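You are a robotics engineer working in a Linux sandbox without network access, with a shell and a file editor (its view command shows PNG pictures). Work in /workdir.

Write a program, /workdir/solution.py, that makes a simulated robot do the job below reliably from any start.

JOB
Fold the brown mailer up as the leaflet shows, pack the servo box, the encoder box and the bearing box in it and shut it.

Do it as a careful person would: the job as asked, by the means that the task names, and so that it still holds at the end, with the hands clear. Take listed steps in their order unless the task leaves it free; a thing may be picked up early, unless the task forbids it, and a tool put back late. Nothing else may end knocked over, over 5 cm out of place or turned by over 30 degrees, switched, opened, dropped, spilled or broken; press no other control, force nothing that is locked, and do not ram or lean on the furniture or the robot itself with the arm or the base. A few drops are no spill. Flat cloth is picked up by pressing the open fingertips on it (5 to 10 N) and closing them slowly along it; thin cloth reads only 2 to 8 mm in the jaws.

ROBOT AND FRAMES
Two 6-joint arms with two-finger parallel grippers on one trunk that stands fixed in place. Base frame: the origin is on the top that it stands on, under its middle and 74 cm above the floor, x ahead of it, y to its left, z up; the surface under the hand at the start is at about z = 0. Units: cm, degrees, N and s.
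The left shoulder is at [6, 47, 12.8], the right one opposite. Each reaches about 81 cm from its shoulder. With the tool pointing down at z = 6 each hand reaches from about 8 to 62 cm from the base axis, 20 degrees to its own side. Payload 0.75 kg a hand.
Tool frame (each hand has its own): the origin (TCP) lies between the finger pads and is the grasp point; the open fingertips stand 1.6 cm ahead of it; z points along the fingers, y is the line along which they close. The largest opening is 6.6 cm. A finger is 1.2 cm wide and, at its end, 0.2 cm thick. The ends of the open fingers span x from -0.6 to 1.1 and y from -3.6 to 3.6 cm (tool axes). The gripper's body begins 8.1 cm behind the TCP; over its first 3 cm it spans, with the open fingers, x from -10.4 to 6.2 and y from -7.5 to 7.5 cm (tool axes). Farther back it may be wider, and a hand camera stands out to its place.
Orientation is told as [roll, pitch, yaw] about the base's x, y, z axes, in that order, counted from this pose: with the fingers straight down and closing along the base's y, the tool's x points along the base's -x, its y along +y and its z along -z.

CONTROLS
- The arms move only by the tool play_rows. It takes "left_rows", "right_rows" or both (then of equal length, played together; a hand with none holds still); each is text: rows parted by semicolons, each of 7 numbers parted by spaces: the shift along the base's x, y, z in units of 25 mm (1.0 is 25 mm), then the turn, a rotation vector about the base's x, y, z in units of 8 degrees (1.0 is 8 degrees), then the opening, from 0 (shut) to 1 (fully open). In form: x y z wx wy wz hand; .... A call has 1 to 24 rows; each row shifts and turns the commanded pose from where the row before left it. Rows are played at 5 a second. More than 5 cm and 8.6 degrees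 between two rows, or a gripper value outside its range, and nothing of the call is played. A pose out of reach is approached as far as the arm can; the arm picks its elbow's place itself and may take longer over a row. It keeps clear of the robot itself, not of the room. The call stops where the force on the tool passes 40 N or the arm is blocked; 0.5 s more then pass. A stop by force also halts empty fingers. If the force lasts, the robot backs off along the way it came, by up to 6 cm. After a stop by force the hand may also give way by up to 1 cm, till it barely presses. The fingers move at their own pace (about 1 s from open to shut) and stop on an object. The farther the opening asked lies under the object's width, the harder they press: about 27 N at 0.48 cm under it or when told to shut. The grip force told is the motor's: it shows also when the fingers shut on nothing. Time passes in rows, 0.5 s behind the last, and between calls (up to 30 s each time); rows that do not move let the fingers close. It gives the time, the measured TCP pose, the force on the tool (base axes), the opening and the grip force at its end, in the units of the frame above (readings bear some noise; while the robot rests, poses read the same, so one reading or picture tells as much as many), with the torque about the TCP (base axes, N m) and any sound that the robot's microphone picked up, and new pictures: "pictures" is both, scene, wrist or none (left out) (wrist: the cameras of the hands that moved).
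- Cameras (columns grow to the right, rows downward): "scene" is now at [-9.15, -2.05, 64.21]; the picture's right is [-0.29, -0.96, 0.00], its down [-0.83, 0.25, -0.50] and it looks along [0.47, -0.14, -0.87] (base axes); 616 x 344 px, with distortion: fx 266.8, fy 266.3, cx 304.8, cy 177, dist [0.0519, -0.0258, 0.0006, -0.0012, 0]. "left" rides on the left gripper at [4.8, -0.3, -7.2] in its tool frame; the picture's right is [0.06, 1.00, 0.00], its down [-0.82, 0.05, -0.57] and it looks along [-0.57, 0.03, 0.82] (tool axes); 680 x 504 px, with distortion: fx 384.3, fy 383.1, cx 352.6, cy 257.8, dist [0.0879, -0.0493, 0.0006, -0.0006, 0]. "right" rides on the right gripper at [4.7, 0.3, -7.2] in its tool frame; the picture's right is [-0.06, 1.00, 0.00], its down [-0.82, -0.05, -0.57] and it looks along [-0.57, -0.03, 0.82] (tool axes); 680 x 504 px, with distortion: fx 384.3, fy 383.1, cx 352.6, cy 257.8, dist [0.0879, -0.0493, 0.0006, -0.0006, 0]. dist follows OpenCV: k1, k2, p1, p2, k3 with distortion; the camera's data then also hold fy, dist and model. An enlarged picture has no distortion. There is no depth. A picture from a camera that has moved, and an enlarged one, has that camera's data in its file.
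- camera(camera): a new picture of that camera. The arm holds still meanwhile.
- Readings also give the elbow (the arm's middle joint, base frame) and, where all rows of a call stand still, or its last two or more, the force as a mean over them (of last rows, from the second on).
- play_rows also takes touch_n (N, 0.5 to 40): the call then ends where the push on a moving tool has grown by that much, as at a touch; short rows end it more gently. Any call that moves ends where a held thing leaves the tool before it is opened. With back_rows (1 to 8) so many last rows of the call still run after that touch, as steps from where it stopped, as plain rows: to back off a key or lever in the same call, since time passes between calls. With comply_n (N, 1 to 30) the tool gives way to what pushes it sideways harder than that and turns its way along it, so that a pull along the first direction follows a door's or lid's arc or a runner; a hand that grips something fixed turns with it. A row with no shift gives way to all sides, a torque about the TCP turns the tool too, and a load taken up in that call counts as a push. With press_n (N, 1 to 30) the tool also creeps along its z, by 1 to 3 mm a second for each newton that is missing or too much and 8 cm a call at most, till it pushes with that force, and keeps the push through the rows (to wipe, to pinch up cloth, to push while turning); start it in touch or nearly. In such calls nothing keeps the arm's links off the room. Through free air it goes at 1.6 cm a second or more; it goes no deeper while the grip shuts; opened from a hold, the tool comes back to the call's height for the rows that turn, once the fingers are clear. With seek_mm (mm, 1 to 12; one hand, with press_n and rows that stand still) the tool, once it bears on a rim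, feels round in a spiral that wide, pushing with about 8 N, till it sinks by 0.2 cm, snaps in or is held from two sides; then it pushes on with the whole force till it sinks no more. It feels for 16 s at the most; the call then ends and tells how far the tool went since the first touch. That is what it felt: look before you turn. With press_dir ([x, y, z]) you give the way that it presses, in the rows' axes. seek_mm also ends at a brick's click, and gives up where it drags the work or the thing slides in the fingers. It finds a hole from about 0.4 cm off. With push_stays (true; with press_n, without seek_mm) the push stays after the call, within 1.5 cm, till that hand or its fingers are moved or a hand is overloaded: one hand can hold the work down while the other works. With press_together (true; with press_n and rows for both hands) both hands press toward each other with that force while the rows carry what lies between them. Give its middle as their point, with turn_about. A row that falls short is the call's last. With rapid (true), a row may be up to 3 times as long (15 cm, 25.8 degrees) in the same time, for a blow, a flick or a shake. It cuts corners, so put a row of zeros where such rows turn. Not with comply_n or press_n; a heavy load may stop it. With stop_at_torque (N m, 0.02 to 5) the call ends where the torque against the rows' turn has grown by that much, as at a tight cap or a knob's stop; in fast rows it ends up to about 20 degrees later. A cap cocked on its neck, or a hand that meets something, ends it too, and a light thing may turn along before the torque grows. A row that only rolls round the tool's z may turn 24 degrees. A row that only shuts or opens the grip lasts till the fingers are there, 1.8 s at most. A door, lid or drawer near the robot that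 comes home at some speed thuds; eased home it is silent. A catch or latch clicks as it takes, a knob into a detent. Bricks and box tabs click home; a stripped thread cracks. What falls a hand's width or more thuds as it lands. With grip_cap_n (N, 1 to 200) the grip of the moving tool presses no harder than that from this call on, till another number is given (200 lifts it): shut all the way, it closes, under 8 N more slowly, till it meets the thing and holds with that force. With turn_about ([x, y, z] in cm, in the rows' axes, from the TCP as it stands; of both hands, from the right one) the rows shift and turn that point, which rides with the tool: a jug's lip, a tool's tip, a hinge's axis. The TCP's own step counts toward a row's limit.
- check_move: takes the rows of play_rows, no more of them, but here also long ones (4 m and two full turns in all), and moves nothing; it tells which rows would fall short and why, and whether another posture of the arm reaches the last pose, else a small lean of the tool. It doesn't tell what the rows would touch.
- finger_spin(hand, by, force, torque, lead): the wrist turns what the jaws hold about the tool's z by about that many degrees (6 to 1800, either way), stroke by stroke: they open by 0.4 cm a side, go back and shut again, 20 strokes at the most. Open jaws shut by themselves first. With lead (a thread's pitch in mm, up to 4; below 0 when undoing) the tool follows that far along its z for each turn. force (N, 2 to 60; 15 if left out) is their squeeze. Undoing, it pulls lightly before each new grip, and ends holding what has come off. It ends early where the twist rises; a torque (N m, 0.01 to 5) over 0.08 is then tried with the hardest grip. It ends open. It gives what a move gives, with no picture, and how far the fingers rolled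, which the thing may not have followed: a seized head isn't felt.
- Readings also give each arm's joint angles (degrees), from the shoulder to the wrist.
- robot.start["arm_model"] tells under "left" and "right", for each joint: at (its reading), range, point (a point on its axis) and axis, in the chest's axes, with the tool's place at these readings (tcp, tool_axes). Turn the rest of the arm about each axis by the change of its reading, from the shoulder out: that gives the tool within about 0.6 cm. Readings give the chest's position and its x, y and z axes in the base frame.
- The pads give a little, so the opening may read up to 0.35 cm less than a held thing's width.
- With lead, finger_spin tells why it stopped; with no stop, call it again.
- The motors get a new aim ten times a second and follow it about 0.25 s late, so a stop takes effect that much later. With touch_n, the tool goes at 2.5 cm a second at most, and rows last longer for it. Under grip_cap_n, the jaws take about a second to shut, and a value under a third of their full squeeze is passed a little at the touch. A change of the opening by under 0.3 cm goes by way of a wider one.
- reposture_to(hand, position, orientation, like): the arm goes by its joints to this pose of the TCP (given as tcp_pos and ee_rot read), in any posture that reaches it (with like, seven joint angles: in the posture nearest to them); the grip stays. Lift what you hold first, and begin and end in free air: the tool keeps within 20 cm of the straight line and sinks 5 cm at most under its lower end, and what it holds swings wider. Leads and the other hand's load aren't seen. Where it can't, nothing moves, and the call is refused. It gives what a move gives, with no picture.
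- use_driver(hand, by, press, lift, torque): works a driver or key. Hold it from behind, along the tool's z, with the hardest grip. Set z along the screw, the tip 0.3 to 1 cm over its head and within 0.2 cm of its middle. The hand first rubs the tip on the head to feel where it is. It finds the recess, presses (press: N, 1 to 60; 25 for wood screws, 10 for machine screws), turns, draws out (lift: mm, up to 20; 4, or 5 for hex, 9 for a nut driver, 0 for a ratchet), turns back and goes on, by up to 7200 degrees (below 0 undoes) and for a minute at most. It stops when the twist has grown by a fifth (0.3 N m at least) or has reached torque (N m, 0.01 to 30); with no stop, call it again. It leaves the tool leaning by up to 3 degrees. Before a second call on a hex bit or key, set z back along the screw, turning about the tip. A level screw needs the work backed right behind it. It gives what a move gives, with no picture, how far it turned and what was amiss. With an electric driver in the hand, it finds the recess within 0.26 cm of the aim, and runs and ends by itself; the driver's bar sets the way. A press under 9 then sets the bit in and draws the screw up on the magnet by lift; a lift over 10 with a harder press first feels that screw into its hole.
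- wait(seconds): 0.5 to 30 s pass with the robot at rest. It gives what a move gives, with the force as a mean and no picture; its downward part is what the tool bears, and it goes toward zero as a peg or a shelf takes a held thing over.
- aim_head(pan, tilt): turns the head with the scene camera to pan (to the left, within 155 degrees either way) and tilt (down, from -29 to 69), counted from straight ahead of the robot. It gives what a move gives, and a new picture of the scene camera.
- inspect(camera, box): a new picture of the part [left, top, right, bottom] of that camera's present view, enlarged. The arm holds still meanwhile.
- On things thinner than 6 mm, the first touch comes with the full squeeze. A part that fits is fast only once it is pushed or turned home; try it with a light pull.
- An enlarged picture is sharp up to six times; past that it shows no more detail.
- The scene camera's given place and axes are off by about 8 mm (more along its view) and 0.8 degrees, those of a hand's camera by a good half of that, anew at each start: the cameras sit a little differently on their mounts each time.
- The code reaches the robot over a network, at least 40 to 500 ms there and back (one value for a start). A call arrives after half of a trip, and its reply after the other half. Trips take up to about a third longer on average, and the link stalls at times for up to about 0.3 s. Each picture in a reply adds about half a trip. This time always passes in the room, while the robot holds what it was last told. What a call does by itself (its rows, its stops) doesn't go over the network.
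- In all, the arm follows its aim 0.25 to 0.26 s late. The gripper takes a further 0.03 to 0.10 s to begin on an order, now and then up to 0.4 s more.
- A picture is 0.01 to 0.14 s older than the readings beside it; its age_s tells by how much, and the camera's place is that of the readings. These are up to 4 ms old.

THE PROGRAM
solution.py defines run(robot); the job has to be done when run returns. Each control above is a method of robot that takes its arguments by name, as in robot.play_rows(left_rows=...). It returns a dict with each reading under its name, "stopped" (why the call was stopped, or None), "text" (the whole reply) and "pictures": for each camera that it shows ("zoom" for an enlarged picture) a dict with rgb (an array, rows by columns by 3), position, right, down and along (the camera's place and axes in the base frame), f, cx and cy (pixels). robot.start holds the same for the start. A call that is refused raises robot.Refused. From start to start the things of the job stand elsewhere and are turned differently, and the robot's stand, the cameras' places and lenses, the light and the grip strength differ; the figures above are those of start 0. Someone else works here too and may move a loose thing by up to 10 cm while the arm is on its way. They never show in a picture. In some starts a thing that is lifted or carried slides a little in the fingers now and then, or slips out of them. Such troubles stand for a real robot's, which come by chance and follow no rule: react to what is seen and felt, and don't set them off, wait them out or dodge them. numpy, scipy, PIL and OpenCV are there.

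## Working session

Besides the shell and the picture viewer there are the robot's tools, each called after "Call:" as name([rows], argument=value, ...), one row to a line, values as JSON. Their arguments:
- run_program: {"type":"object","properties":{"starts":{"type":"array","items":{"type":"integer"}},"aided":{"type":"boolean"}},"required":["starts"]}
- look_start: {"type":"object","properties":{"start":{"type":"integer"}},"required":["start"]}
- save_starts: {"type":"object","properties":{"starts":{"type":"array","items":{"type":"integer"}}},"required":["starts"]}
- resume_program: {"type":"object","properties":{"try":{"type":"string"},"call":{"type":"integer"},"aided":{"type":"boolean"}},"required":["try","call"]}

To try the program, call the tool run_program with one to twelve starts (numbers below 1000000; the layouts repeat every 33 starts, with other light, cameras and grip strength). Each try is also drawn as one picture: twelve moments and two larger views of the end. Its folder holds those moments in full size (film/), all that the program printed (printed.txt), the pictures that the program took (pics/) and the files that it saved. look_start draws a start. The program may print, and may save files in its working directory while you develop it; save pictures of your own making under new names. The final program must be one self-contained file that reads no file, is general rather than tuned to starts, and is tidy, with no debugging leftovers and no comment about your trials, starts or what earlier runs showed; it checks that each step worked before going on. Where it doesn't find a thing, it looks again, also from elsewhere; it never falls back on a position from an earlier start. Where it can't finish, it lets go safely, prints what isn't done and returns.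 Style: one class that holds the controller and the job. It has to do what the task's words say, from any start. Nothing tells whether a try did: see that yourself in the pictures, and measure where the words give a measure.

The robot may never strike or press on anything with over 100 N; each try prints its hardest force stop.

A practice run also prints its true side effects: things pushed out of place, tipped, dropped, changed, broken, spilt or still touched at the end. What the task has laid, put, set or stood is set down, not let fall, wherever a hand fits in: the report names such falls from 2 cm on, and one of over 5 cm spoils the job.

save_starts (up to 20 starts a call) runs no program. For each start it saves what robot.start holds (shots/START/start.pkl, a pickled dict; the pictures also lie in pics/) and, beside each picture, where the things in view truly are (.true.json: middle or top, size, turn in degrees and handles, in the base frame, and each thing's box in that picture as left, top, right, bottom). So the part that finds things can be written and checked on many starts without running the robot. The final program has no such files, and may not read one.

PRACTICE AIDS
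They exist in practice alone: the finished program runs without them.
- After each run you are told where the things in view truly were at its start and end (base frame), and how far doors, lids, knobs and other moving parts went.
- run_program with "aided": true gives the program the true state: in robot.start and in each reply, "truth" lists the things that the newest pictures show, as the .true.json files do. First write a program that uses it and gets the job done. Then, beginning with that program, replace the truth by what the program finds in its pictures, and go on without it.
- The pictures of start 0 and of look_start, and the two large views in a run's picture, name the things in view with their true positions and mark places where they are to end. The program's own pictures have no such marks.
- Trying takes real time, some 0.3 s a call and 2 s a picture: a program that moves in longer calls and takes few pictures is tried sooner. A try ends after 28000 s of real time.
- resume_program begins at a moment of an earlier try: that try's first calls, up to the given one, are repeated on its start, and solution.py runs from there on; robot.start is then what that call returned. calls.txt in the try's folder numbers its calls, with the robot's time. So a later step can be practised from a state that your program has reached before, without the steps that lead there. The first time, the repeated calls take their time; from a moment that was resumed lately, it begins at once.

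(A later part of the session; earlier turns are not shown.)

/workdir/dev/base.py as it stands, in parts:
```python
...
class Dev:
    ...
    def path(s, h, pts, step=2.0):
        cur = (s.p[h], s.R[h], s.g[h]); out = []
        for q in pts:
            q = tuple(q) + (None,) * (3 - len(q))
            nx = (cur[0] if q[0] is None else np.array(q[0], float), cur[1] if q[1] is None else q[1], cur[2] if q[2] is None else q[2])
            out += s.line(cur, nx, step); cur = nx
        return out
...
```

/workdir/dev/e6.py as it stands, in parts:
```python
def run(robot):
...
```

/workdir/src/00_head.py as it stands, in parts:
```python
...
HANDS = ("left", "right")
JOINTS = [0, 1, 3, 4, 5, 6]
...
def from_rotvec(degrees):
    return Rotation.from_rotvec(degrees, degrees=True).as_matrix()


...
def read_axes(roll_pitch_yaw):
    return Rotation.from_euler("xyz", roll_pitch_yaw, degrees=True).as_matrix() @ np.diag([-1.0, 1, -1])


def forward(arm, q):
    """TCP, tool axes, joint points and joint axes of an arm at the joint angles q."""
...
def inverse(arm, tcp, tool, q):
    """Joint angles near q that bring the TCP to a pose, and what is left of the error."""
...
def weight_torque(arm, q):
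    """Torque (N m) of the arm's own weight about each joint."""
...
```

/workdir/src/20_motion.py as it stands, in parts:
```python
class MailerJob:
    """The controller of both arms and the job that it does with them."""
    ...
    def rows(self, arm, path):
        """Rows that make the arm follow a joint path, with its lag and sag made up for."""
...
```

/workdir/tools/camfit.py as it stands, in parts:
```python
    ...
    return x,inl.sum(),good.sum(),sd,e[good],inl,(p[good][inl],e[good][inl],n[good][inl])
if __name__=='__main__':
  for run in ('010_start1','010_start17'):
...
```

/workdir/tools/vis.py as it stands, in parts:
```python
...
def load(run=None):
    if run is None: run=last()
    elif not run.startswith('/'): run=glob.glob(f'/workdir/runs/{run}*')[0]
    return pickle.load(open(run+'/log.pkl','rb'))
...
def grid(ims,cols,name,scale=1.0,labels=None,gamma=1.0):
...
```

```bash
cd /workdir; cat src/00_head.py src/20_motion.py; cat dev/devjob.py dev/e6.py; cat tools/build.py
```

```text
"""Folds a roll-end mailer from its flat blank, packs three small boxes in it and shuts it.

Units are cm and degrees. The mailer's own frame has its origin in the middle of the floor,
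x toward the front wall (the one with the notch) and z up.
"""
from types import SimpleNamespace

import cv2
import numpy as np
from scipy.optimize import least_squares
from scipy.spatial.transform import Rotation

HANDS = ("left", "right")
JOINTS = [0, 1, 3, 4, 5, 6]
FULL_OPENING = 6.6
TIP = 1.6
X, Y, Z = np.eye(3)

# How far each joint trails its aim: dead band, its growth with the weight's torque, and sag.
DEAD_BAND = np.array([0.2, 0.42, 0.45, 0.32, 0.3, 0.32])
DEAD_BAND_PER_NM = np.array([0, 0.12, 0, 0, 0, 0])
SAG_PER_NM = np.array([0, 0.22, 0.08, 0.66, 0.3, 0])


class Failure(Exception):
    """A step did not work and cannot be made good."""


def vec(*values):
    return np.array(values, float)


def unit(v):
    v = np.asarray(v, float)
    return v / np.linalg.norm(v)


def cos(degrees):
    return np.cos(np.radians(degrees))


def sin(degrees):
    return np.sin(np.radians(degrees))


def skew(v):
    return np.array([[0, -v[2], v[1]], [v[2], 0, -v[0]], [-v[1], v[0], 0]])


def turn(axis, degrees):
    """Rotation matrix about a unit axis."""
    k = skew(axis)
    return np.eye(3) + sin(degrees) * k + (1 - cos(degrees)) * k @ k


def from_rotvec(degrees):
    return Rotation.from_rotvec(degrees, degrees=True).as_matrix()


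def to_rotvec(matrix):
    return Rotation.from_matrix(matrix).as_rotvec(degrees=True)


def tool_axes(along, closing):
    """Tool orientation with the fingers along one direction and closing along another."""
    z = unit(along)
    y = unit(closing - z * np.dot(closing, z))
    return np.column_stack([np.cross(y, z), y, z])


def read_axes(roll_pitch_yaw):
    return Rotation.from_euler("xyz", roll_pitch_yaw, degrees=True).as_matrix() @ np.diag([-1.0, 1, -1])


def forward(arm, q):
    """TCP, tool axes, joint points and joint axes of an arm at the joint angles q."""
    rot, shift = np.eye(3), np.zeros(3)
    points, axes = np.empty((6, 3)), np.empty((6, 3))
    for i in range(6):
        points[i], axes[i] = rot @ arm.points[i] + shift, rot @ arm.axes[i]
        rot = rot @ turn(arm.axes[i], q[i] - arm.at[i])
        shift = points[i] - rot @ arm.points[i]
    return rot @ arm.tcp + shift, rot @ arm.tool, points, axes


def inverse(arm, tcp, tool, q):
    """Joint angles near q that bring the TCP to a pose, and what is left of the error."""
    q = np.array(q, float)
    for _ in range(40):
        place, rot, points, axes = forward(arm, q)
        error = np.r_[tcp - place, 20 * np.radians(to_rotvec(tool @ rot.T))]
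        if np.linalg.norm(error) < 2e-3:
            break
        jac = np.vstack([np.cross(axes, place - points).T, 20 * axes.T])
        step = np.degrees(jac.T @ np.linalg.solve(jac @ jac.T + 0.01 * np.eye(6), error))
        q += step / max(1, np.abs(step).max() / 20)
    return q, np.linalg.norm(error)


def weight_torque(arm, q):
    """Torque (N m) of the arm's own weight about each joint."""
    tcp, tool, points, axes = forward(arm, q)
    torque = np.zeros(6)
    for centre, mass, count in ((points[2], 0.8, 2), (points[4], 0.6, 3), (tcp - 12 * tool[:, 2], 0.7, 6)):
        lever = centre - points[:count]
        torque[:count] += 0.0981 * mass * (lever[:, 0] * axes[:count, 1] - lever[:, 1] * axes[:count, 0])
    return torque


class MailerJob:
    """The controller of both arms and the job that it does with them."""

    def __init__(self, robot):
        self.robot = robot
        self.reply = robot.start
        self.arms = {hand: self.describe_arm(hand) for hand in HANDS}

    # ---------------------------------------------------------------- readings

    def describe_arm(self, hand):
        start = self.robot.start
        model, chest = start["arm_model"][hand], np.array(start["chest position"])
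        axes = np.array(model["axis"])[JOINTS]
        arm = SimpleNamespace(
            at=np.array(model["at"])[JOINTS], limits=np.array(model["range"])[JOINTS],
            points=np.array(model["point"])[JOINTS] + chest, axes=axes / np.linalg.norm(axes, axis=1)[:, None],
            tcp=np.array(model["tcp"]) + chest, tool=Rotation.from_matrix(np.array(model["tool_axes"]).T).as_matrix(),
            offsets=np.zeros(6), mount=np.zeros(6), opening=start[hand + "_opening"], trust=0.0)
        arm.q = arm.at.copy()
        arm.aim = arm.q - SAG_PER_NM * weight_torque(arm, arm.q)
        arm.asked = min(arm.opening, FULL_OPENING)
        arm.goal = arm.q.copy()
        return arm

    def call(self, name, **args):
        """Calls a control and takes in the readings that come back."""
        reply = getattr(self.robot, name)(**args)
        if "left_tcp_pos" in reply:
            self.reply = reply
            for hand, arm in self.arms.items():
                q = np.array(reply[hand + "_joint angles"])[JOINTS]
                exact, _ = inverse(arm, np.array(reply[hand + "_tcp_pos"]), read_axes(reply[hand + "_ee_rot"]), q)
                arm.q = exact if np.abs(exact - q).max() < 0.5 else q
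                arm.opening = reply[hand + "_opening"]
        return reply

    def pose(self, hand):
        """Where the middle of the fingertips truly is, and the tool's axes."""
        arm = self.arms[hand]
        tcp, tool = forward(arm, arm.q + arm.offsets)[:2]
        return tcp + TIP * tool[:, 2], tool

    def goal(self, hand):
        """The fingertips' pose that the last move was meant to end in."""
        arm = self.arms[hand]
        tcp, tool = forward(arm, arm.goal + arm.offsets)[:2]
        return tcp + TIP * tool[:, 2], tool

    # ---------------------------------------------------------------- motion

    def line(self, hand, poses, step=2.5):
        """Joint path (with openings) along straight lines through poses (tip, axes, opening)."""
        arm = self.arms[hand]
        (tip, tool), opening, q = self.goal(hand), arm.asked, arm.goal + arm.offsets
        path = []
        for pose in poses:
            to_tip, to_tool, to_opening = (tuple(pose) + (None, None))[:3]
            to_tip = tip if to_tip is None else np.asarray(to_tip, float)
            to_tool = tool if to_tool is None else to_tool
            opening = opening if to_opening is None else to_opening
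            swing = to_rotvec(to_tool @ tool.T)
            count = int(np.ceil(max(np.linalg.norm(to_tip - tip) / step, np.linalg.norm(swing) / 5, 1e-9)))
            for share in np.arange(1, count + 1) / count:
                axes = from_rotvec(swing * share) @ tool
                q, error = inverse(arm, tip + (to_tip - tip) * share - TIP * axes[:, 2], axes, q)
                if error > 0.3 or np.any(np.abs(q - arm.offsets - arm.limits.mean(1)) > np.ptp(arm.limits, axis=1) / 2):
                    raise Failure(f"the {hand} hand cannot reach {np.round(to_tip, 1)}")
                path.append((q - arm.offsets, opening))
            tip, tool = to_tip, to_tool
        return path

    def rows(self, arm, path):
        """Rows that make the arm follow a joint path, with its lag and sag made up for."""
        tcp, tool = forward(arm, arm.aim)[:2]
        last, rows = arm.q, []
        torque = weight_torque(arm, last)
        side = np.clip((arm.aim + SAG_PER_NM * torque - last) / (DEAD_BAND + DEAD_BAND_PER_NM * abs(torque)), -1, 1)
        for q, opening in path:
            torque = weight_torque(arm, q)
            side = np.clip(side + (q - last) / 0.06, -1, 1)
            aim = q + side * (DEAD_BAND + DEAD_BAND_PER_NM * abs(torque)) - SAG_PER_NM * torque
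            to_tcp, to_tool = forward(arm, aim)[:2]
            shift, swing = to_tcp - tcp, to_rotvec(to_tool @ tool.T)
            excess = max(1, np.linalg.norm(shift) / 4.9, np.linalg.norm(swing) / 8.5)
            shift, swing = shift / excess, swing / excess
            tcp, tool, last = tcp + shift, from_rotvec(swing) @ tool, q
            rows.append(" ".join(f"{v:.4f}" for v in (*shift / 2.5, *swing / 8, opening / FULL_OPENING)))
        arm.aim = inverse(arm, tcp, tool, aim)[0]
        arm.goal, arm.asked = path[-1]
        return ";".join(rows)

    def play(self, paths, free=False, **options):
        """Plays joint paths, one for each hand named. Tells whether they ran to their end."""
        length = max(len(path) for path in paths.values())
        paths = {hand: path + path[-1:] * (length - len(path)) for hand, path in paths.items()}
        for first in range(0, length, 24):
            before = {hand: self.arms[hand].q for hand in paths}
            rows = {hand + "_rows": self.rows(self.arms[hand], path[first:first + 24]) for hand, path in paths.items()}
            reply = self.call("play_rows", **rows, **options)
            for hand in paths:
                arm = self.arms[hand]
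                if reply["stopped"]:
                    arm.aim, arm.goal, arm.trust = arm.q.copy(), arm.q.copy(), 0.0
                elif free or any(key.startswith(hand + " hand out of reach") for key in reply):
                    moved = np.abs(arm.q - before[hand]) > 0.3
                    arm.aim += np.where(moved, (arm.q - arm.goal) * (1 - 0.7 * arm.trust), 0)
                    arm.trust = max(arm.trust, float(moved[:3].all()))
            if reply["stopped"]:
                return False
        return True

    def move(self, hand, *poses, step=2.5, free=False, **options):
        return self.play({hand: self.line(hand, poses, step)}, free, **options)


import pickle, os
np.set_printoptions(precision=2, suppress=True, linewidth=200)
class DevJob(MailerJob):
    tag = ''
    def __init__(self, robot):
        self.log = [dict(robot.start, tag='start', call='start')]
        super().__init__(robot)
    def call(self, name, **args):
        r = super().call(name, **args)
        self.log.append(dict(r, tag=self.tag, call=name, args=args, q={h: a.q + a.offsets for h, a in self.arms.items()}, goal={h: a.goal + a.offsets for h, a in self.arms.items()}))
        if r.get('stopped'): print('STOP', len(self.log) - 1, r['stopped'][:95])
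        return r
    def save(self): pickle.dump(self.log, open('log.pkl', 'wb'))
    def show(self, h, tag=''):
        p, R = self.pose(h); g, G = self.goal(h)
        print(tag, h[0], 'goal', g, 'err', p - g, 'rot', round(float(np.linalg.norm(to_rotvec(R @ G.T))), 1), 'F', np.round(self.reply[h + '_force']), 'op', self.arms[h].opening)
    def zoom(self, P, half=70, tag=''):
        c = [l['pictures']['scene'] for l in self.log if 'scene' in (l.get('pictures') or {})][-1]
        d = np.asarray(P, float) - c['position']; u = c['cx'] + c['f'] * (d @ c['right']) / (d @ c['along']); v = c['cy'] + c['f'] * (d @ c['down']) / (d @ c['along'])
        hw, hh = half, half * 344 / 616; u = min(max(u, hw), 616 - hw); v = min(max(v, hh), 344 - hh)
        self.tag = tag
        r = self.call('inspect', camera='scene', box=[int(u - hw), int(v - hh), int(u + hw), int(v + hh)]); self.tag = ''
        self.tell(r, tag); return r
    def tell(self, r, tag=''):
        A = {t['name'][13:].replace('right ', 'R').replace('left ', 'L').replace(' wall', '').replace(' ', ''): round(t['now']) for t in r.get('truth', []) if 'now' in t}
        M = [(t['centre'], t['yaw'], t['tilt']) for t in r.get('truth', []) if t['name'] == 'brown mailer']
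        print('  #%d' % (len(self.log) - 1), tag, ' '.join(f'{k}={v}' for k, v in A.items() if v), *M)
def run(robot):
    d = DevJob(robot)
    d.arms['left'].offsets=vec(.06,.26,-.1,-.72,.45,.95); d.arms['right'].offsets=vec(1.18,.36,-.07,-3.24,-.42,.67)
    try:
        r=d.call('aim_head',pan=0,tilt=69)
        R=tool_axes([0.15,.6,-1],Y)
        d.move('right',([12,-5,6],R,0),free=True)
        d.move('right',([12,-5,1],),free=True)
        d.move('right',([12,-5,-0.5],),step=0.4)
        d.move('right',([21,-3,-0.5],),step=0.6); d.show('right'); r=d.zoom((30,0,3),90)
        d.move('right',([21,-3,3],),free=True); d.move('right',([26,-3,3],),([26,-3,1],),free=True); d.move('right',([26,-3,-0.7],),step=0.4)
        d.move('left',([20,28,16],tool_axes([-1,-1.5,-1.0],[1,-.6,0])),free=True); d.tag='mast'; d.call('camera',camera='left')
        r=d.zoom((30,0,3),90)
        xh=[t['centre'][0] for t in r['truth'] if t['name']=='brown mailer'][0]+6.65
        R=tool_axes([-0.75,-0.6,-0.8],[1,0,-1])
        P=lambda x,z:(vec(xh+x,5,z),)
        d.move('left',(P(9,8)[0],R,0),free=True)
        d.move('left',P(8.5,0),P(7.8,-1.8),free=True)
        d.move('left',P(6.2,-1.6),P(6,1.0),step=0.4)
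        d.zoom((35,0,3),90,tag='up')
        A=lambda a,r=5.6,o=0.5:P(r*cos(a)+o*sin(a),r*sin(a)-o*cos(a))
        last=10
        for a in (20,35,55,75,90,105,120,135,150):
            d.move('left',*[A(b) for b in np.arange(last,a+1,5)],step=0.6); d.show('left'); d.zoom((35,0,3),90,tag=f'held {a}')
            last=max(a-55,-5)
            d.move('left',*[A(b) for b in np.arange(a,last-1,-5)],step=0.6); d.zoom((35,0,3),90,tag='free')
        d.call('wait',seconds=30); d.zoom((35,0,3),90,tag='30s')
        d.call('wait',seconds=30);d.call('wait',seconds=30); d.zoom((35,0,3),90,tag='90s')
    finally: d.save()
import sys,glob
s=''.join(open(f).read() for f in sorted(glob.glob('/workdir/src/*.py')))
if len(sys.argv)>1: s+=open('/workdir/dev/devjob.py').read()+'\n\n'+open('/workdir/dev/'+sys.argv[1]+'.py').read()
compile(s,'solution.py','exec')
open('/workdir/solution.py','w').write(s)
```

View /workdir/view/leaflet.png

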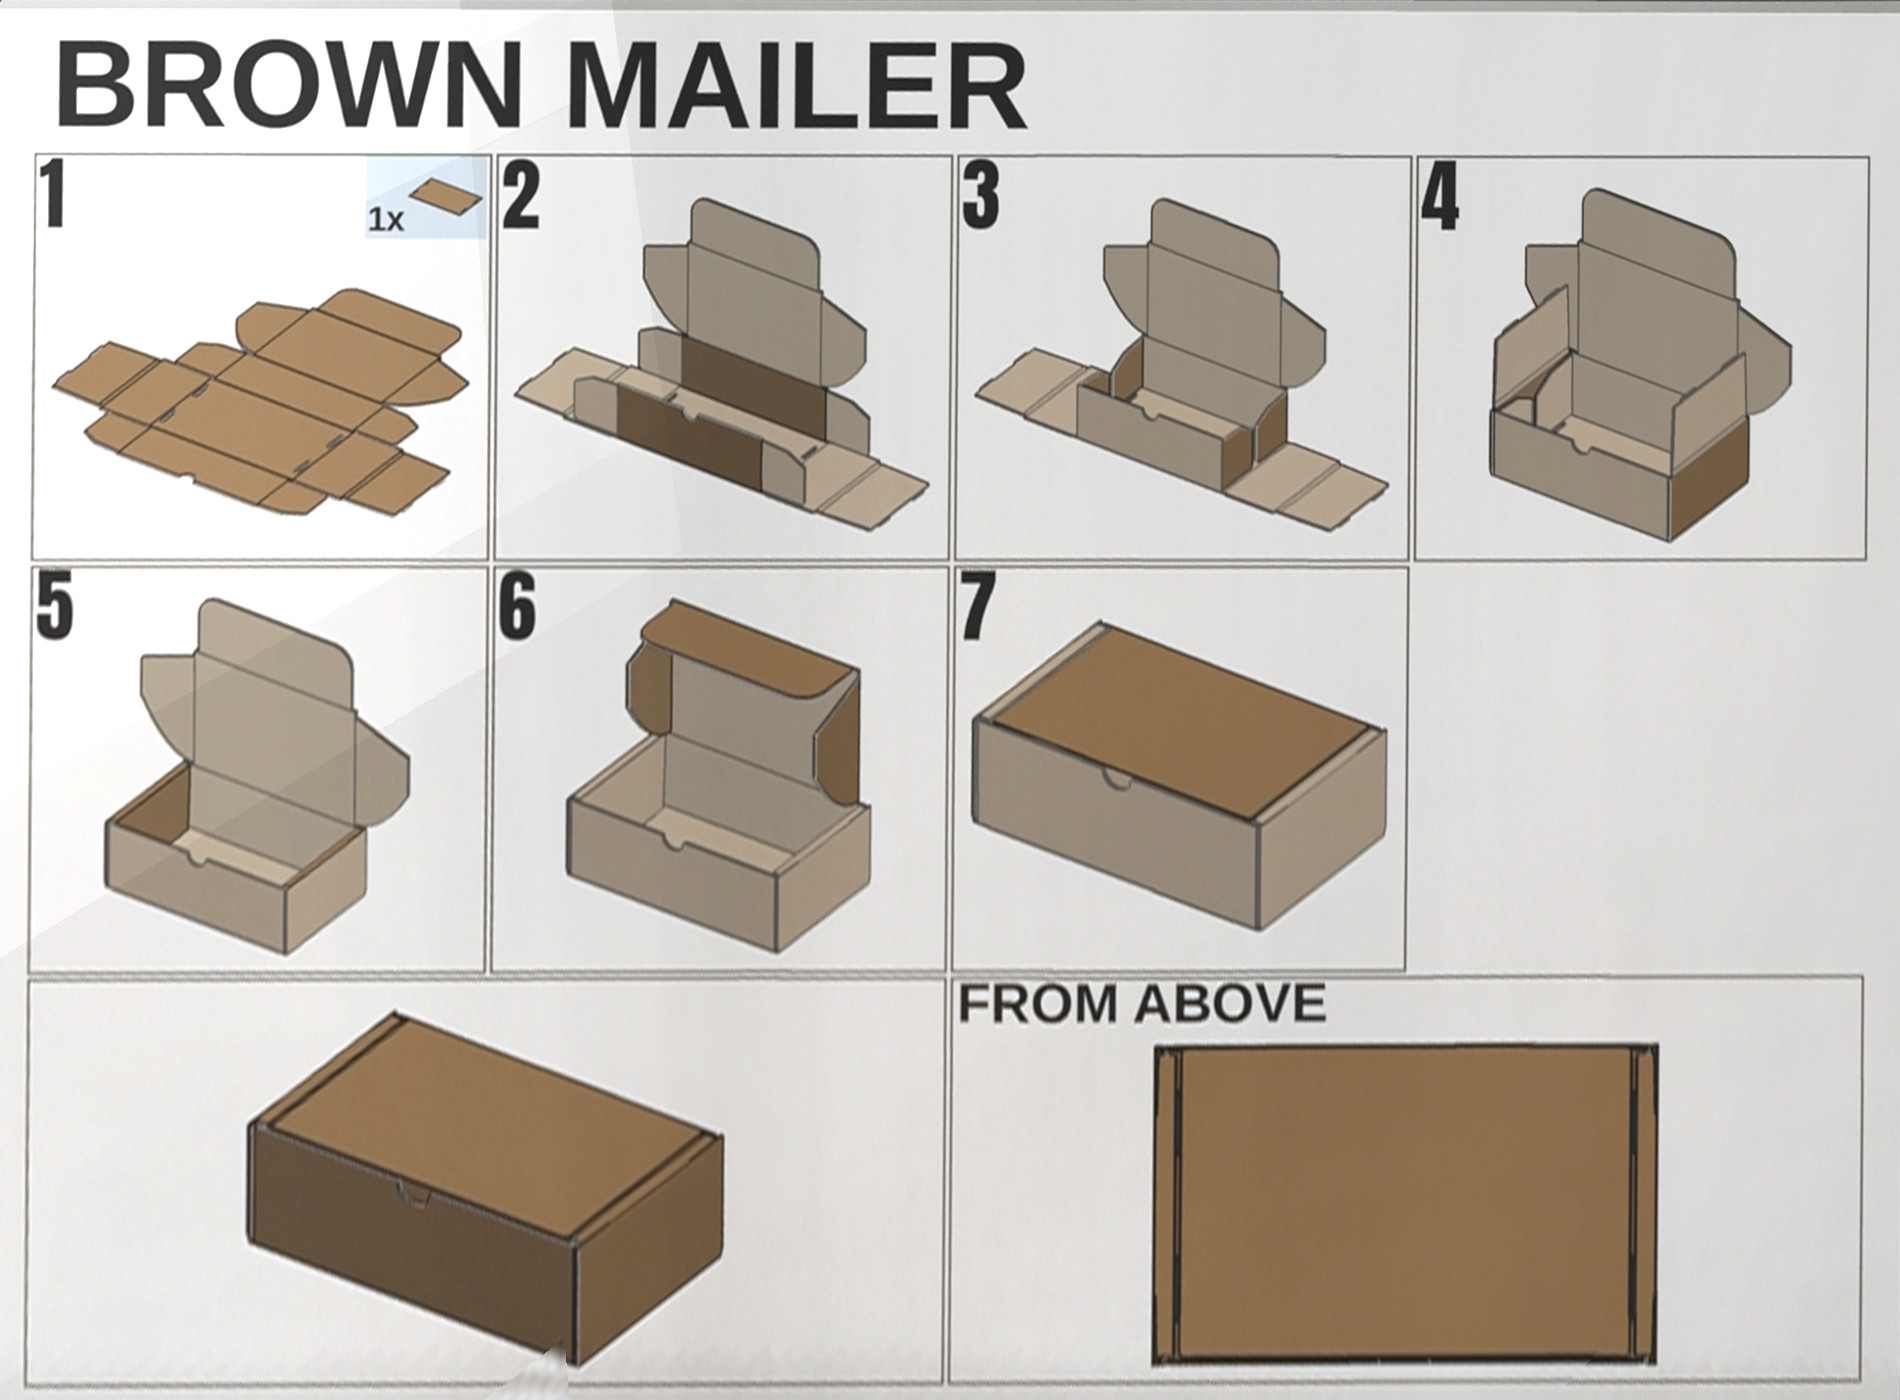

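```bash
cd /workdir; cat tools/vis.py dev/model.py; ls runs/018_start1 runs/018_start1/film; head -30 runs/018_start1/calls.txt; cat runs/018_start1/printed.txt | head -40
```

```text
import pickle, numpy as np, cv2, glob, sys, json
sys.path.insert(0,'/workdir/dev')
from base import *
def last(k=-1): return sorted(glob.glob('/workdir/runs/*'))[k]
def load(run=None):
    if run is None: run=last()
    elif not run.startswith('/'): run=glob.glob(f'/workdir/runs/{run}*')[0]
    return pickle.load(open(run+'/log.pkl','rb'))
def project(c,P):
    P=np.asarray(P,float); d=P-np.array(c['position']); z=d@np.array(c['along']); x=d@np.array(c['right'])/z; y=d@np.array(c['down'])/z
    if c.get('dist') is not None:
        k1,k2,p1,p2,k3=c['dist']; r2=x*x+y*y; s=1+k1*r2+k2*r2*r2+k3*r2**3
        x,y=x*s+2*p1*x*y+p2*(r2+2*x*x), y*s+p1*(r2+2*y*y)+2*p2*x*y
    return np.stack([c['cx']+c['f']*x,c['cy']+c.get('fy',c['f'])*y],-1)
def grid(ims,cols,name,scale=1.0,labels=None,gamma=1.0):
    h=max(i.shape[0] for i in ims);w=max(i.shape[1] for i in ims)
    rows=(len(ims)+cols-1)//cols
    G=np.zeros((rows*h,cols*w,3),np.uint8)
    for k,i in enumerate(ims):
        i=np.ascontiguousarray((255*(i/255.)**gamma).astype(np.uint8))
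        if labels: cv2.putText(i,str(labels[k]),(4,int(14/scale)),0,0.5/scale,(255,255,0),max(1,int(round(1/scale))))
        G[k//cols*h:k//cols*h+i.shape[0],k%cols*w:k%cols*w+i.shape[1]]=i
    if scale!=1: G=cv2.resize(G,None,fx=scale,fy=scale,interpolation=cv2.INTER_AREA)
    cv2.imwrite('/workdir/view/'+name+'.png',G[:,:,::-1])
import numpy as np, cv2
from scipy.spatial.transform import Rotation as Rot
HALF = [(13.9,0.0),(13.9,1.05),(13.9,10.5),(13.72,10.5),(13.55,14.25),(12.15,16.75),(7.35,16.75),(6.95,16.35),(6.8,16.35),(6.8,18.15),(6.35,18.15),(6.35,18.81),(6.1,25.9),
        (4.75,25.9),(4.6,26.15),(2.4,26.15),(2.25,25.9),(-2.25,25.9),(-2.4,26.15),(-4.6,26.15),(-4.75,25.9),(-6.1,25.9),(-6.35,18.81),(-6.35,18.15),(-6.8,18.15),(-6.8,16.35),
        (-6.95,16.35),(-7.35,16.75),(-12.15,16.75),(-13.55,14.25),(-13.72,10.5),(-14.0,10.5),(-14.0,9.7),(-14.2,9.7),(-14.4,11.2),(-15.3,12.6),(-17.0,14.2),(-19.9,16.1),(-24.2,16.1),(-26.3,9.7),(-26.9,9.7),(-26.9,9.25),
        (-31.6,9.25),(-32.6,8.98),(-33.33,8.25),(-33.6,7.25),(-33.6,0)]
OUT = np.array(HALF[1:-1] + [(x,-y) for x,y in HALF[-2:0:-1]] + [(13.9-1.05*np.sin(a), -1.05*np.cos(a)) for a in np.linspace(0,np.pi,7)[1:-1]])
def outline_pts(step=0.7):
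    P=[];N=[]
    for a,b in zip(OUT,np.roll(OUT,-1,0)):
        L=np.linalg.norm(b-a)
        if L<1.2: continue
        n=int(max(1,(L-0.6)/step)); t=(b-a)/L
        for s in np.linspace(0.3,L-0.3,n+2)[1:-1]: P.append(a+t*s); N.append([t[1],-t[0]])
    return np.array(P),np.array(N)
def brown(rgb):
    f=cv2.GaussianBlur(rgb.astype(np.float32),(0,0),0.8)
    return f[...,0]-f[...,2]
runs/018_start1:
calls.txt
film
film.png
log.pkl
pics
printed.txt
solution.py

runs/018_start1/film:
00_0s.png
01_7s.png
02_12s.png
03_27s.png
04_38s.png
05_44s.png
06_58s.png
07_65s.png
08_79s.png
09_116s.png
10_147s.png
11_178s.png
1 1.2 s aim_head
2 5.5 s play_rows
3 6.7 s play_rows
4 8.1 s play_rows
5 12.0 s play_rows
6 12.1 s inspect
7 13.1 s play_rows
8 14.5 s play_rows
9 16.1 s play_rows
10 21.5 s play_rows
11 22.8 s play_rows
12 22.8 s camera
13 23.0 s inspect
14 26.5 s play_rows
15 28.1 s play_rows
16 28.9 s play_rows
17 29.0 s inspect
18 31.0 s play_rows
19 31.1 s inspect
20 32.9 s play_rows
21 33.0 s inspect
22 35.4 s play_rows
23 35.5 s inspect
24 37.9 s play_rows
25 38.0 s inspect
26 41.2 s play_rows
27 41.3 s inspect
28 44.3 s play_rows
29 44.4 s inspect
30 48.2 s play_rows
 r goal [21.  -3.  -0.5] err [-0.27  0.74  1.1 ] rot 1.5 F [-8. -8. 12.] op 0.0
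  #6   ([28.1, -1.3, 0.2], 91.0, 0)
  #13   ([28.5, -0.9, 0.2], 91.0, 0)
STOP 16 stopped in row 1 (left hand): the force on the tool passed its limit at 40 N (the readings are 
  #17 up  ([28.5, -0.9, 0.2], 91.0, 0)
 l goal [40.58  5.    1.45] err [ 0.57 -0.29  1.95] rot 2.4 F [ 27. -17.  -5.] op 0.02
  #19 held 20  ([28.5, -0.9, 0.2], 91.0, 0)
  #21 free  ([28.5, -0.9, 0.2], 91.0, 0)
 l goal [40.02  5.    2.8 ] err [ 0.58 -0.33  1.93] rot 2.4 F [ 27. -17.  -3.] op 0.02
  #23 held 35  ([28.5, -0.9, 0.2], 91.0, 0)
  #25 free  ([28.5, -0.9, 0.2], 91.0, 0)
 l goal [38.77  5.    4.3 ] err [ 0.56 -0.41  1.87] rot 2.5 F [ 25. -17.  -3.] op 0.02
  #27 held 55 front=-1 ([28.5, -0.9, 0.2], 91.0, 0)
  #29 free front=-1 ([28.5, -0.9, 0.2], 91.0, 0)
 l goal [37.08  5.    5.28] err [ 0.44 -0.36  1.93] rot 2.5 F [ 24. -16.  -2.] op 0.02
  #31 held 75 front=-1 ([28.5, -0.9, 0.2], 91.0, 0)
  #33 free front=-1 ([28.5, -0.9, 0.2], 91.0, 0)
 l goal [35.65  5.    5.6 ] err [ 0.51 -0.31  1.94] rot 2.8 F [ 22. -14.  -4.] op 0.02
  #35 held 90 front=-1 ([28.5, -0.9, 0.2], 91.0, 0)
  #37 free front=-1 ([28.5, -0.9, 0.2], 91.0, 0)
 l goal [34.18  5.    5.54] err [ 0.42 -0.41  1.79] rot 2.6 F [ 21. -15.  -4.] op 0.02
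  #39 held 105 front=-1 ([28.5, -0.9, 0.2], 91.0, 0)
  #41 free front=-1 ([28.5, -0.9, 0.2], 91.0, 0)
 l goal [32.78  5.    5.1 ] err [ 0.49 -0.44  1.87] rot 2.4 F [ 19. -14.  -4.] op 0.02
  #43 held 120 front=-1 ([28.5, -0.9, 0.2], 91.0, 0)
  #45 free front=-1 ([28.5, -0.9, 0.2], 91.0, 0)
 l goal [31.54  5.    4.31] err [ 0.55 -0.38  1.89] rot 2.5 F [ 19. -14.  -4.] op 0.02
  #47 held 135 front=-1 ([28.5, -0.9, 0.2], 91.0, 0)
  #49 free front=-1 ([28.5, -0.9, 0.2], 91.0, 0)
 l goal [30.55  5.    3.23] err [ 0.49 -0.47  1.84] rot 2.6 F [ 18. -14.  -5.] op 0.02
  #51 held 150 front=-1 ([28.5, -0.9, 0.2], 91.0, 0)
  #53 free front=-1 ([28.5, -0.9, 0.2], 91.0, 0)
  #55 30s front=-1 ([28.5, -0.9, 0.2], 91.0, 0)
  #58 90s front=-1 ([28.5, -0.9, 0.2], 91.0, 0)
```

```bash
cd /workdir; cat > /tmp/a.py <<'E'
import sys; sys.path.insert(0,'/workdir/tools')
from vis import *
L=load('018')
for i in (14,15,16,18):
    l=L[i]; print(i,l['left_tcp_pos'],l['left_ee_rot'],l['left_force'],l['left_joint angles'],l['stopped']); 
print(L[16]['args'])
print(L[16]['text'][:1500])
ims=[l['pictures']['left']['rgb'] for l in L if l['tag']=='mast' and 'left' in (l.get('pictures') or {})]
grid(ims[:1],1,'mast',1.0,gamma=0.8)
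E
python3 /tmp/a.py
```

```text
14 [44.74, 5.68, 9.3] [-47.2, -21.0, -69.1] [-20.0, 11.7, -0.4] [31.9, 65.8, 0.0, 19.7, 50.0, 107.4, -36.3] None
15 [44.27, 5.45, -0.06] [-46.3, -21.7, -69.3] [33.7, -19.5, -7.6] [32.4, 66.6, 0.0, 35.9, 47.2, 95.0, -49.7] None
16 [44.2, 5.42, 0.08] [-46.4, -21.6, -69.3] [-23.7, 14.3, 0.5] [32.4, 66.3, 0.0, 36.2, 47.2, 95.0, -49.6] stopped in row 1 (left hand): the force on the tool passed its limit at 40 N (the readings are from after the stop); the commanded pose is now the measured one
18 [42.18, 5.29, 4.77] [-45.2, -23.7, -69.5] [26.7, -17.0, -4.6] [33.5, 54.8, 0.0, 49.8, 47.8, 91.1, -52.0] None
{'left_rows': '-0.1775 -0.0470 0.0206 -0.0552 0.0707 0.0151 0.0000;-0.1292 0.0012 0.0024 0.0019 0.0018 0.0023 0.0000;-0.1295 0.0007 0.0032 0.0012 0.0023 0.0023 0.0000;-0.1294 0.0010 0.0030 0.0015 0.0021 0.0020 0.0000;-0.1295 0.0010 0.0031 0.0014 0.0021 0.0019 0.0000;-0.0874 0.0515 0.1687 0.0611 0.0914 -0.0032 0.0000;-0.0203 0.0058 0.1468 -0.0002 0.0005 -0.0007 0.0000;-0.0203 0.0058 0.1468 -0.0002 0.0005 -0.0008 0.0000;-0.0203 0.0058 0.1468 -0.0002 0.0005 -0.0008 0.0000;-0.0203 0.0058 0.1468 -0.0002 0.0005 -0.0008 0.0000;-0.0203 0.0058 0.1468 -0.0002 0.0005 -0.0008 0.0000;-0.0203 0.0058 0.1468 -0.0002 0.0005 -0.0009 0.0000'}
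time_s: 28.9
left_tcp_pos: [44.2, 5.42, 0.08]
left_ee_rot: [-46.4, -21.6, -69.3]
left_force: [-23.7, 14.3, 0.5]
left_torque: [-0.09, -0.24, 0.21]
left_opening: 0.02
left_grip_force: 0.1
left_joint angles: [32.4, 66.3, 0.0, 36.2, 47.2, 95.0, -49.6]
left_elbow: [31.17, 31.28, 19.49]
right_tcp_pos: [26.75, -3.59, 2.24]
right_ee_rot: [33.7, -7.6, -3.9]
right_force: [-2.5, -1.4, 2.5]
right_torque: [0.03, -0.1, 0.01]
right_opening: 0.0
right_grip_force: 23.1
right_joint angles: [61.3, 18.7, 0.0, 114.7, 31.0, 15.0, 35.0]
right_elbow: [13.34, -33.61, 39.19]
left joints allow a turn about the tool's z of: [120.0, -220.0]
chest position: [-0.0, 0.01, 12.82]
chest axes: [[1.0, 0.0, 0.0001], [0.0, 1.0, 0.0], [-0.0001, 0.0, 1.0]]
head pan, tilt: [0.0, 68.8]
stops so far: 1, the hardest at 40 N
stopped in row 1 (left hand): the force on the tool passed its limit at 40 N (the readings are from after the stop); the commanded pose is now the measured one
```

View /workdir/runs/018_start1/film.png

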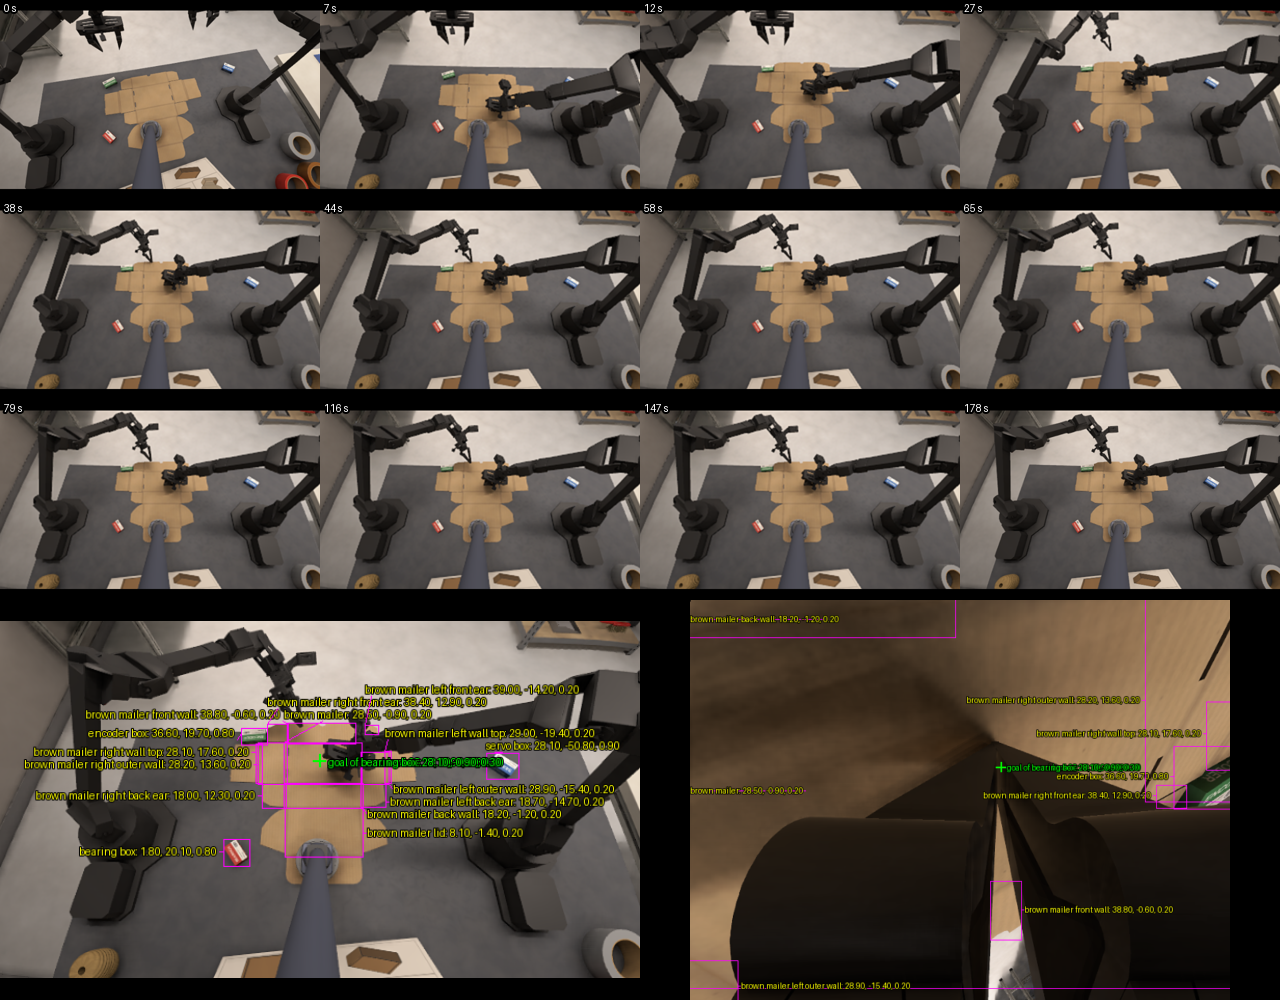

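View /workdir/view/mast.png

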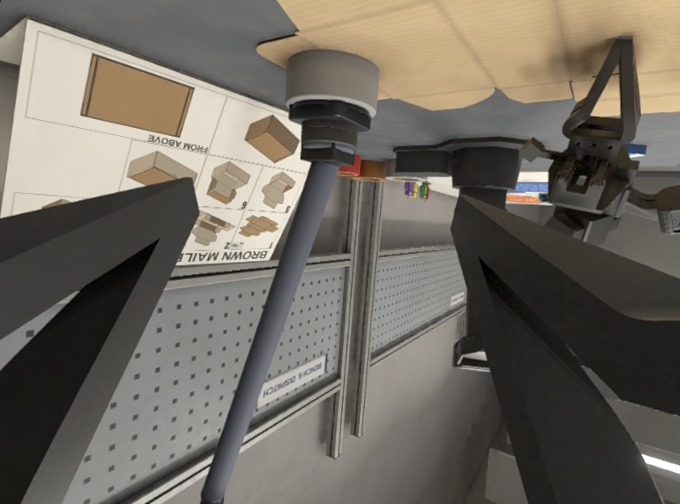

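```bash
cd /workdir; cat > tools/fitkp.py <<'E'
import sys,glob,pickle; sys.path.insert(0,'/workdir/tools')
import numpy as np
np.set_printoptions(precision=3,suppress=True,linewidth=200)
exec(open('/workdir/src/00_head.py').read()); exec(open('/workdir/src/20_motion.py').read())
def series(run):
    L=pickle.load(open(run+'/log.pkl','rb'))
    if 'arm_model' not in L[0]: return []
    job=MailerJob(SimpleNamespace(start=L[0])); out=[]
    for h in HANDS:
        arm=job.arms[h]; seg=0
        tcp,tool=forward(arm,arm.q)[:2]; aim=arm.q.copy()
        for k,l in enumerate(L):
            if h+'_tcp_pos' not in l: continue
            q=np.array(l[h+'_joint angles'])[JOINTS]; ex,_=inverse(arm,np.array(l[h+'_tcp_pos']),read_axes(l[h+'_ee_rot']),q)
            if np.abs(ex-q).max()<0.5: q=ex
            a=l.get('args') or {}; rows=a.get(h+'_rows')
            if k and rows is None and not l.get('call')=='reposture_to': continue
            odd=l.get('stopped') or any(x in a for x in('press_n','comply_n','turn_about')) or l.get('call')=='reposture_to' or 'out of reach' in l['text']
            if rows:
                for r in rows.split(';'):
                    v=np.array(r.split(),float); tcp=tcp+2.5*v[:3]; tool=from_rotvec(8*v[3:6])@tool
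            if odd: seg+=1; tcp,tool=forward(arm,q)[:2]
            aim,e=inverse(arm,tcp,tool,q)
            p,R,pts,ax=forward(arm,q); F=np.array(l[h+'_force']); M=np.array(l[h+'_torque'])
            tau=np.cross(ax,(p-pts)/100)@F+ax@M
            out.append(dict(run=run[-10:],h=h,seg=seg,k=k,q=q,aim=aim,tau=tau,g=weight_torque(arm,q),odd=bool(odd),F=F))
    return out
if __name__=='__main__':
    D=[]
    for r in sorted(glob.glob('/workdir/runs/*')):
        try: D+=series(r)
        except Exception as e: print(r,repr(e))
    pickle.dump(D,open('/tmp/D.pkl','wb'))
    keys=sorted({(d['run'],d['h'],d['seg']) for d in D}); keys=[k for k in keys if sum((d['run'],d['h'],d['seg'])==k for d in D)>=6]
    S=[d for d in D if (d['run'],d['h'],d['seg']) in keys and abs(d['q'][4])>20]
    for j in range(6):
        A=np.array([[d['tau'][j],d['g'][j]]+[float((d['run'],d['h'],d['seg'])==k) for k in keys] for d in S]); b=np.array([d['aim'][j]-d['q'][j] for d in S])
        w=np.ones(len(b))
        for it in range(8):
            x=np.linalg.lstsq(A*w[:,None],b*w,rcond=None)[0]; r=b-A@x; w=1/np.sqrt(1+(r/0.1)**2)
        print(j,x[:2],'rms',np.sqrt(np.mean(r**2)).round(3),'med',np.median(abs(r)).round(3),'sd b',b.std().round(2),'tau sd',A[:,0].std().round(2),'\n   ',x[2:].round(2))
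    print(keys)
E
python3 tools/fitkp.py
```

```text
/workdir/runs/002_start1 FileNotFoundError(2, 'No such file or directory')
/workdir/runs/003_start1 FileNotFoundError(2, 'No such file or directory')
/workdir/runs/004_start1 FileNotFoundError(2, 'No such file or directory')
0 [-0.048  0.   ] rms 0.287 med 0.09 sd b 0.47 tau sd 1.88 
    [-0.09 -0.01 -0.42  0.22  0.56  0.71  0.71  0.69  0.6   0.04 -0.18]
1 [-0.164 -0.158] rms 1.166 med 0.466 sd b 1.59 tau sd 2.81 
    [ 2.83  0.16  1.7   2.84  1.42  1.31  1.13 -0.36 -0.19  2.11  1.42]
2 [-0.101  0.938] rms 0.301 med 0.164 sd b 0.75 tau sd 4.76 
    [-3.54 -2.93 -3.7  -3.54 -3.31 -3.45 -3.58 -3.93 -4.14 -2.74 -3.45]
3 [-0.105 -0.597] rms 0.497 med 0.191 sd b 1.02 tau sd 0.55 
    [ 0.68 -0.07  1.35  0.59 -1.42 -1.19 -1.2  -1.18 -1.04 -0.13  1.19]
4 [ 0.    -4.334] rms 0.387 med 0.189 sd b 0.56 tau sd 3.22 
    [-0.26  0.66 -0.07 -0.2  -1.16 -1.59 -1.4  -1.16 -0.73 -0.96 -0.06]
5 [    -1.264 -97283.747] rms 0.485 med 0.228 sd b 0.92 tau sd 0.06 
    [-0.87  0.65 -2.14 -0.48  1.17  0.87  0.8   0.67  0.6   1.16 -0.29]
[('011_start1', 'left', 0), ('011_start1', 'left', 1), ('011_start1', 'right', 0), ('012_start1', 'left', 0), ('013_start1', 'left', 0), ('014_start1', 'left', 0), ('015_start1', 'left', 0), ('016_start1', 'left', 0), ('017_start1', 'left', 0), ('018_start1', 'left', 1), ('018_start1', 'right', 0)]
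```

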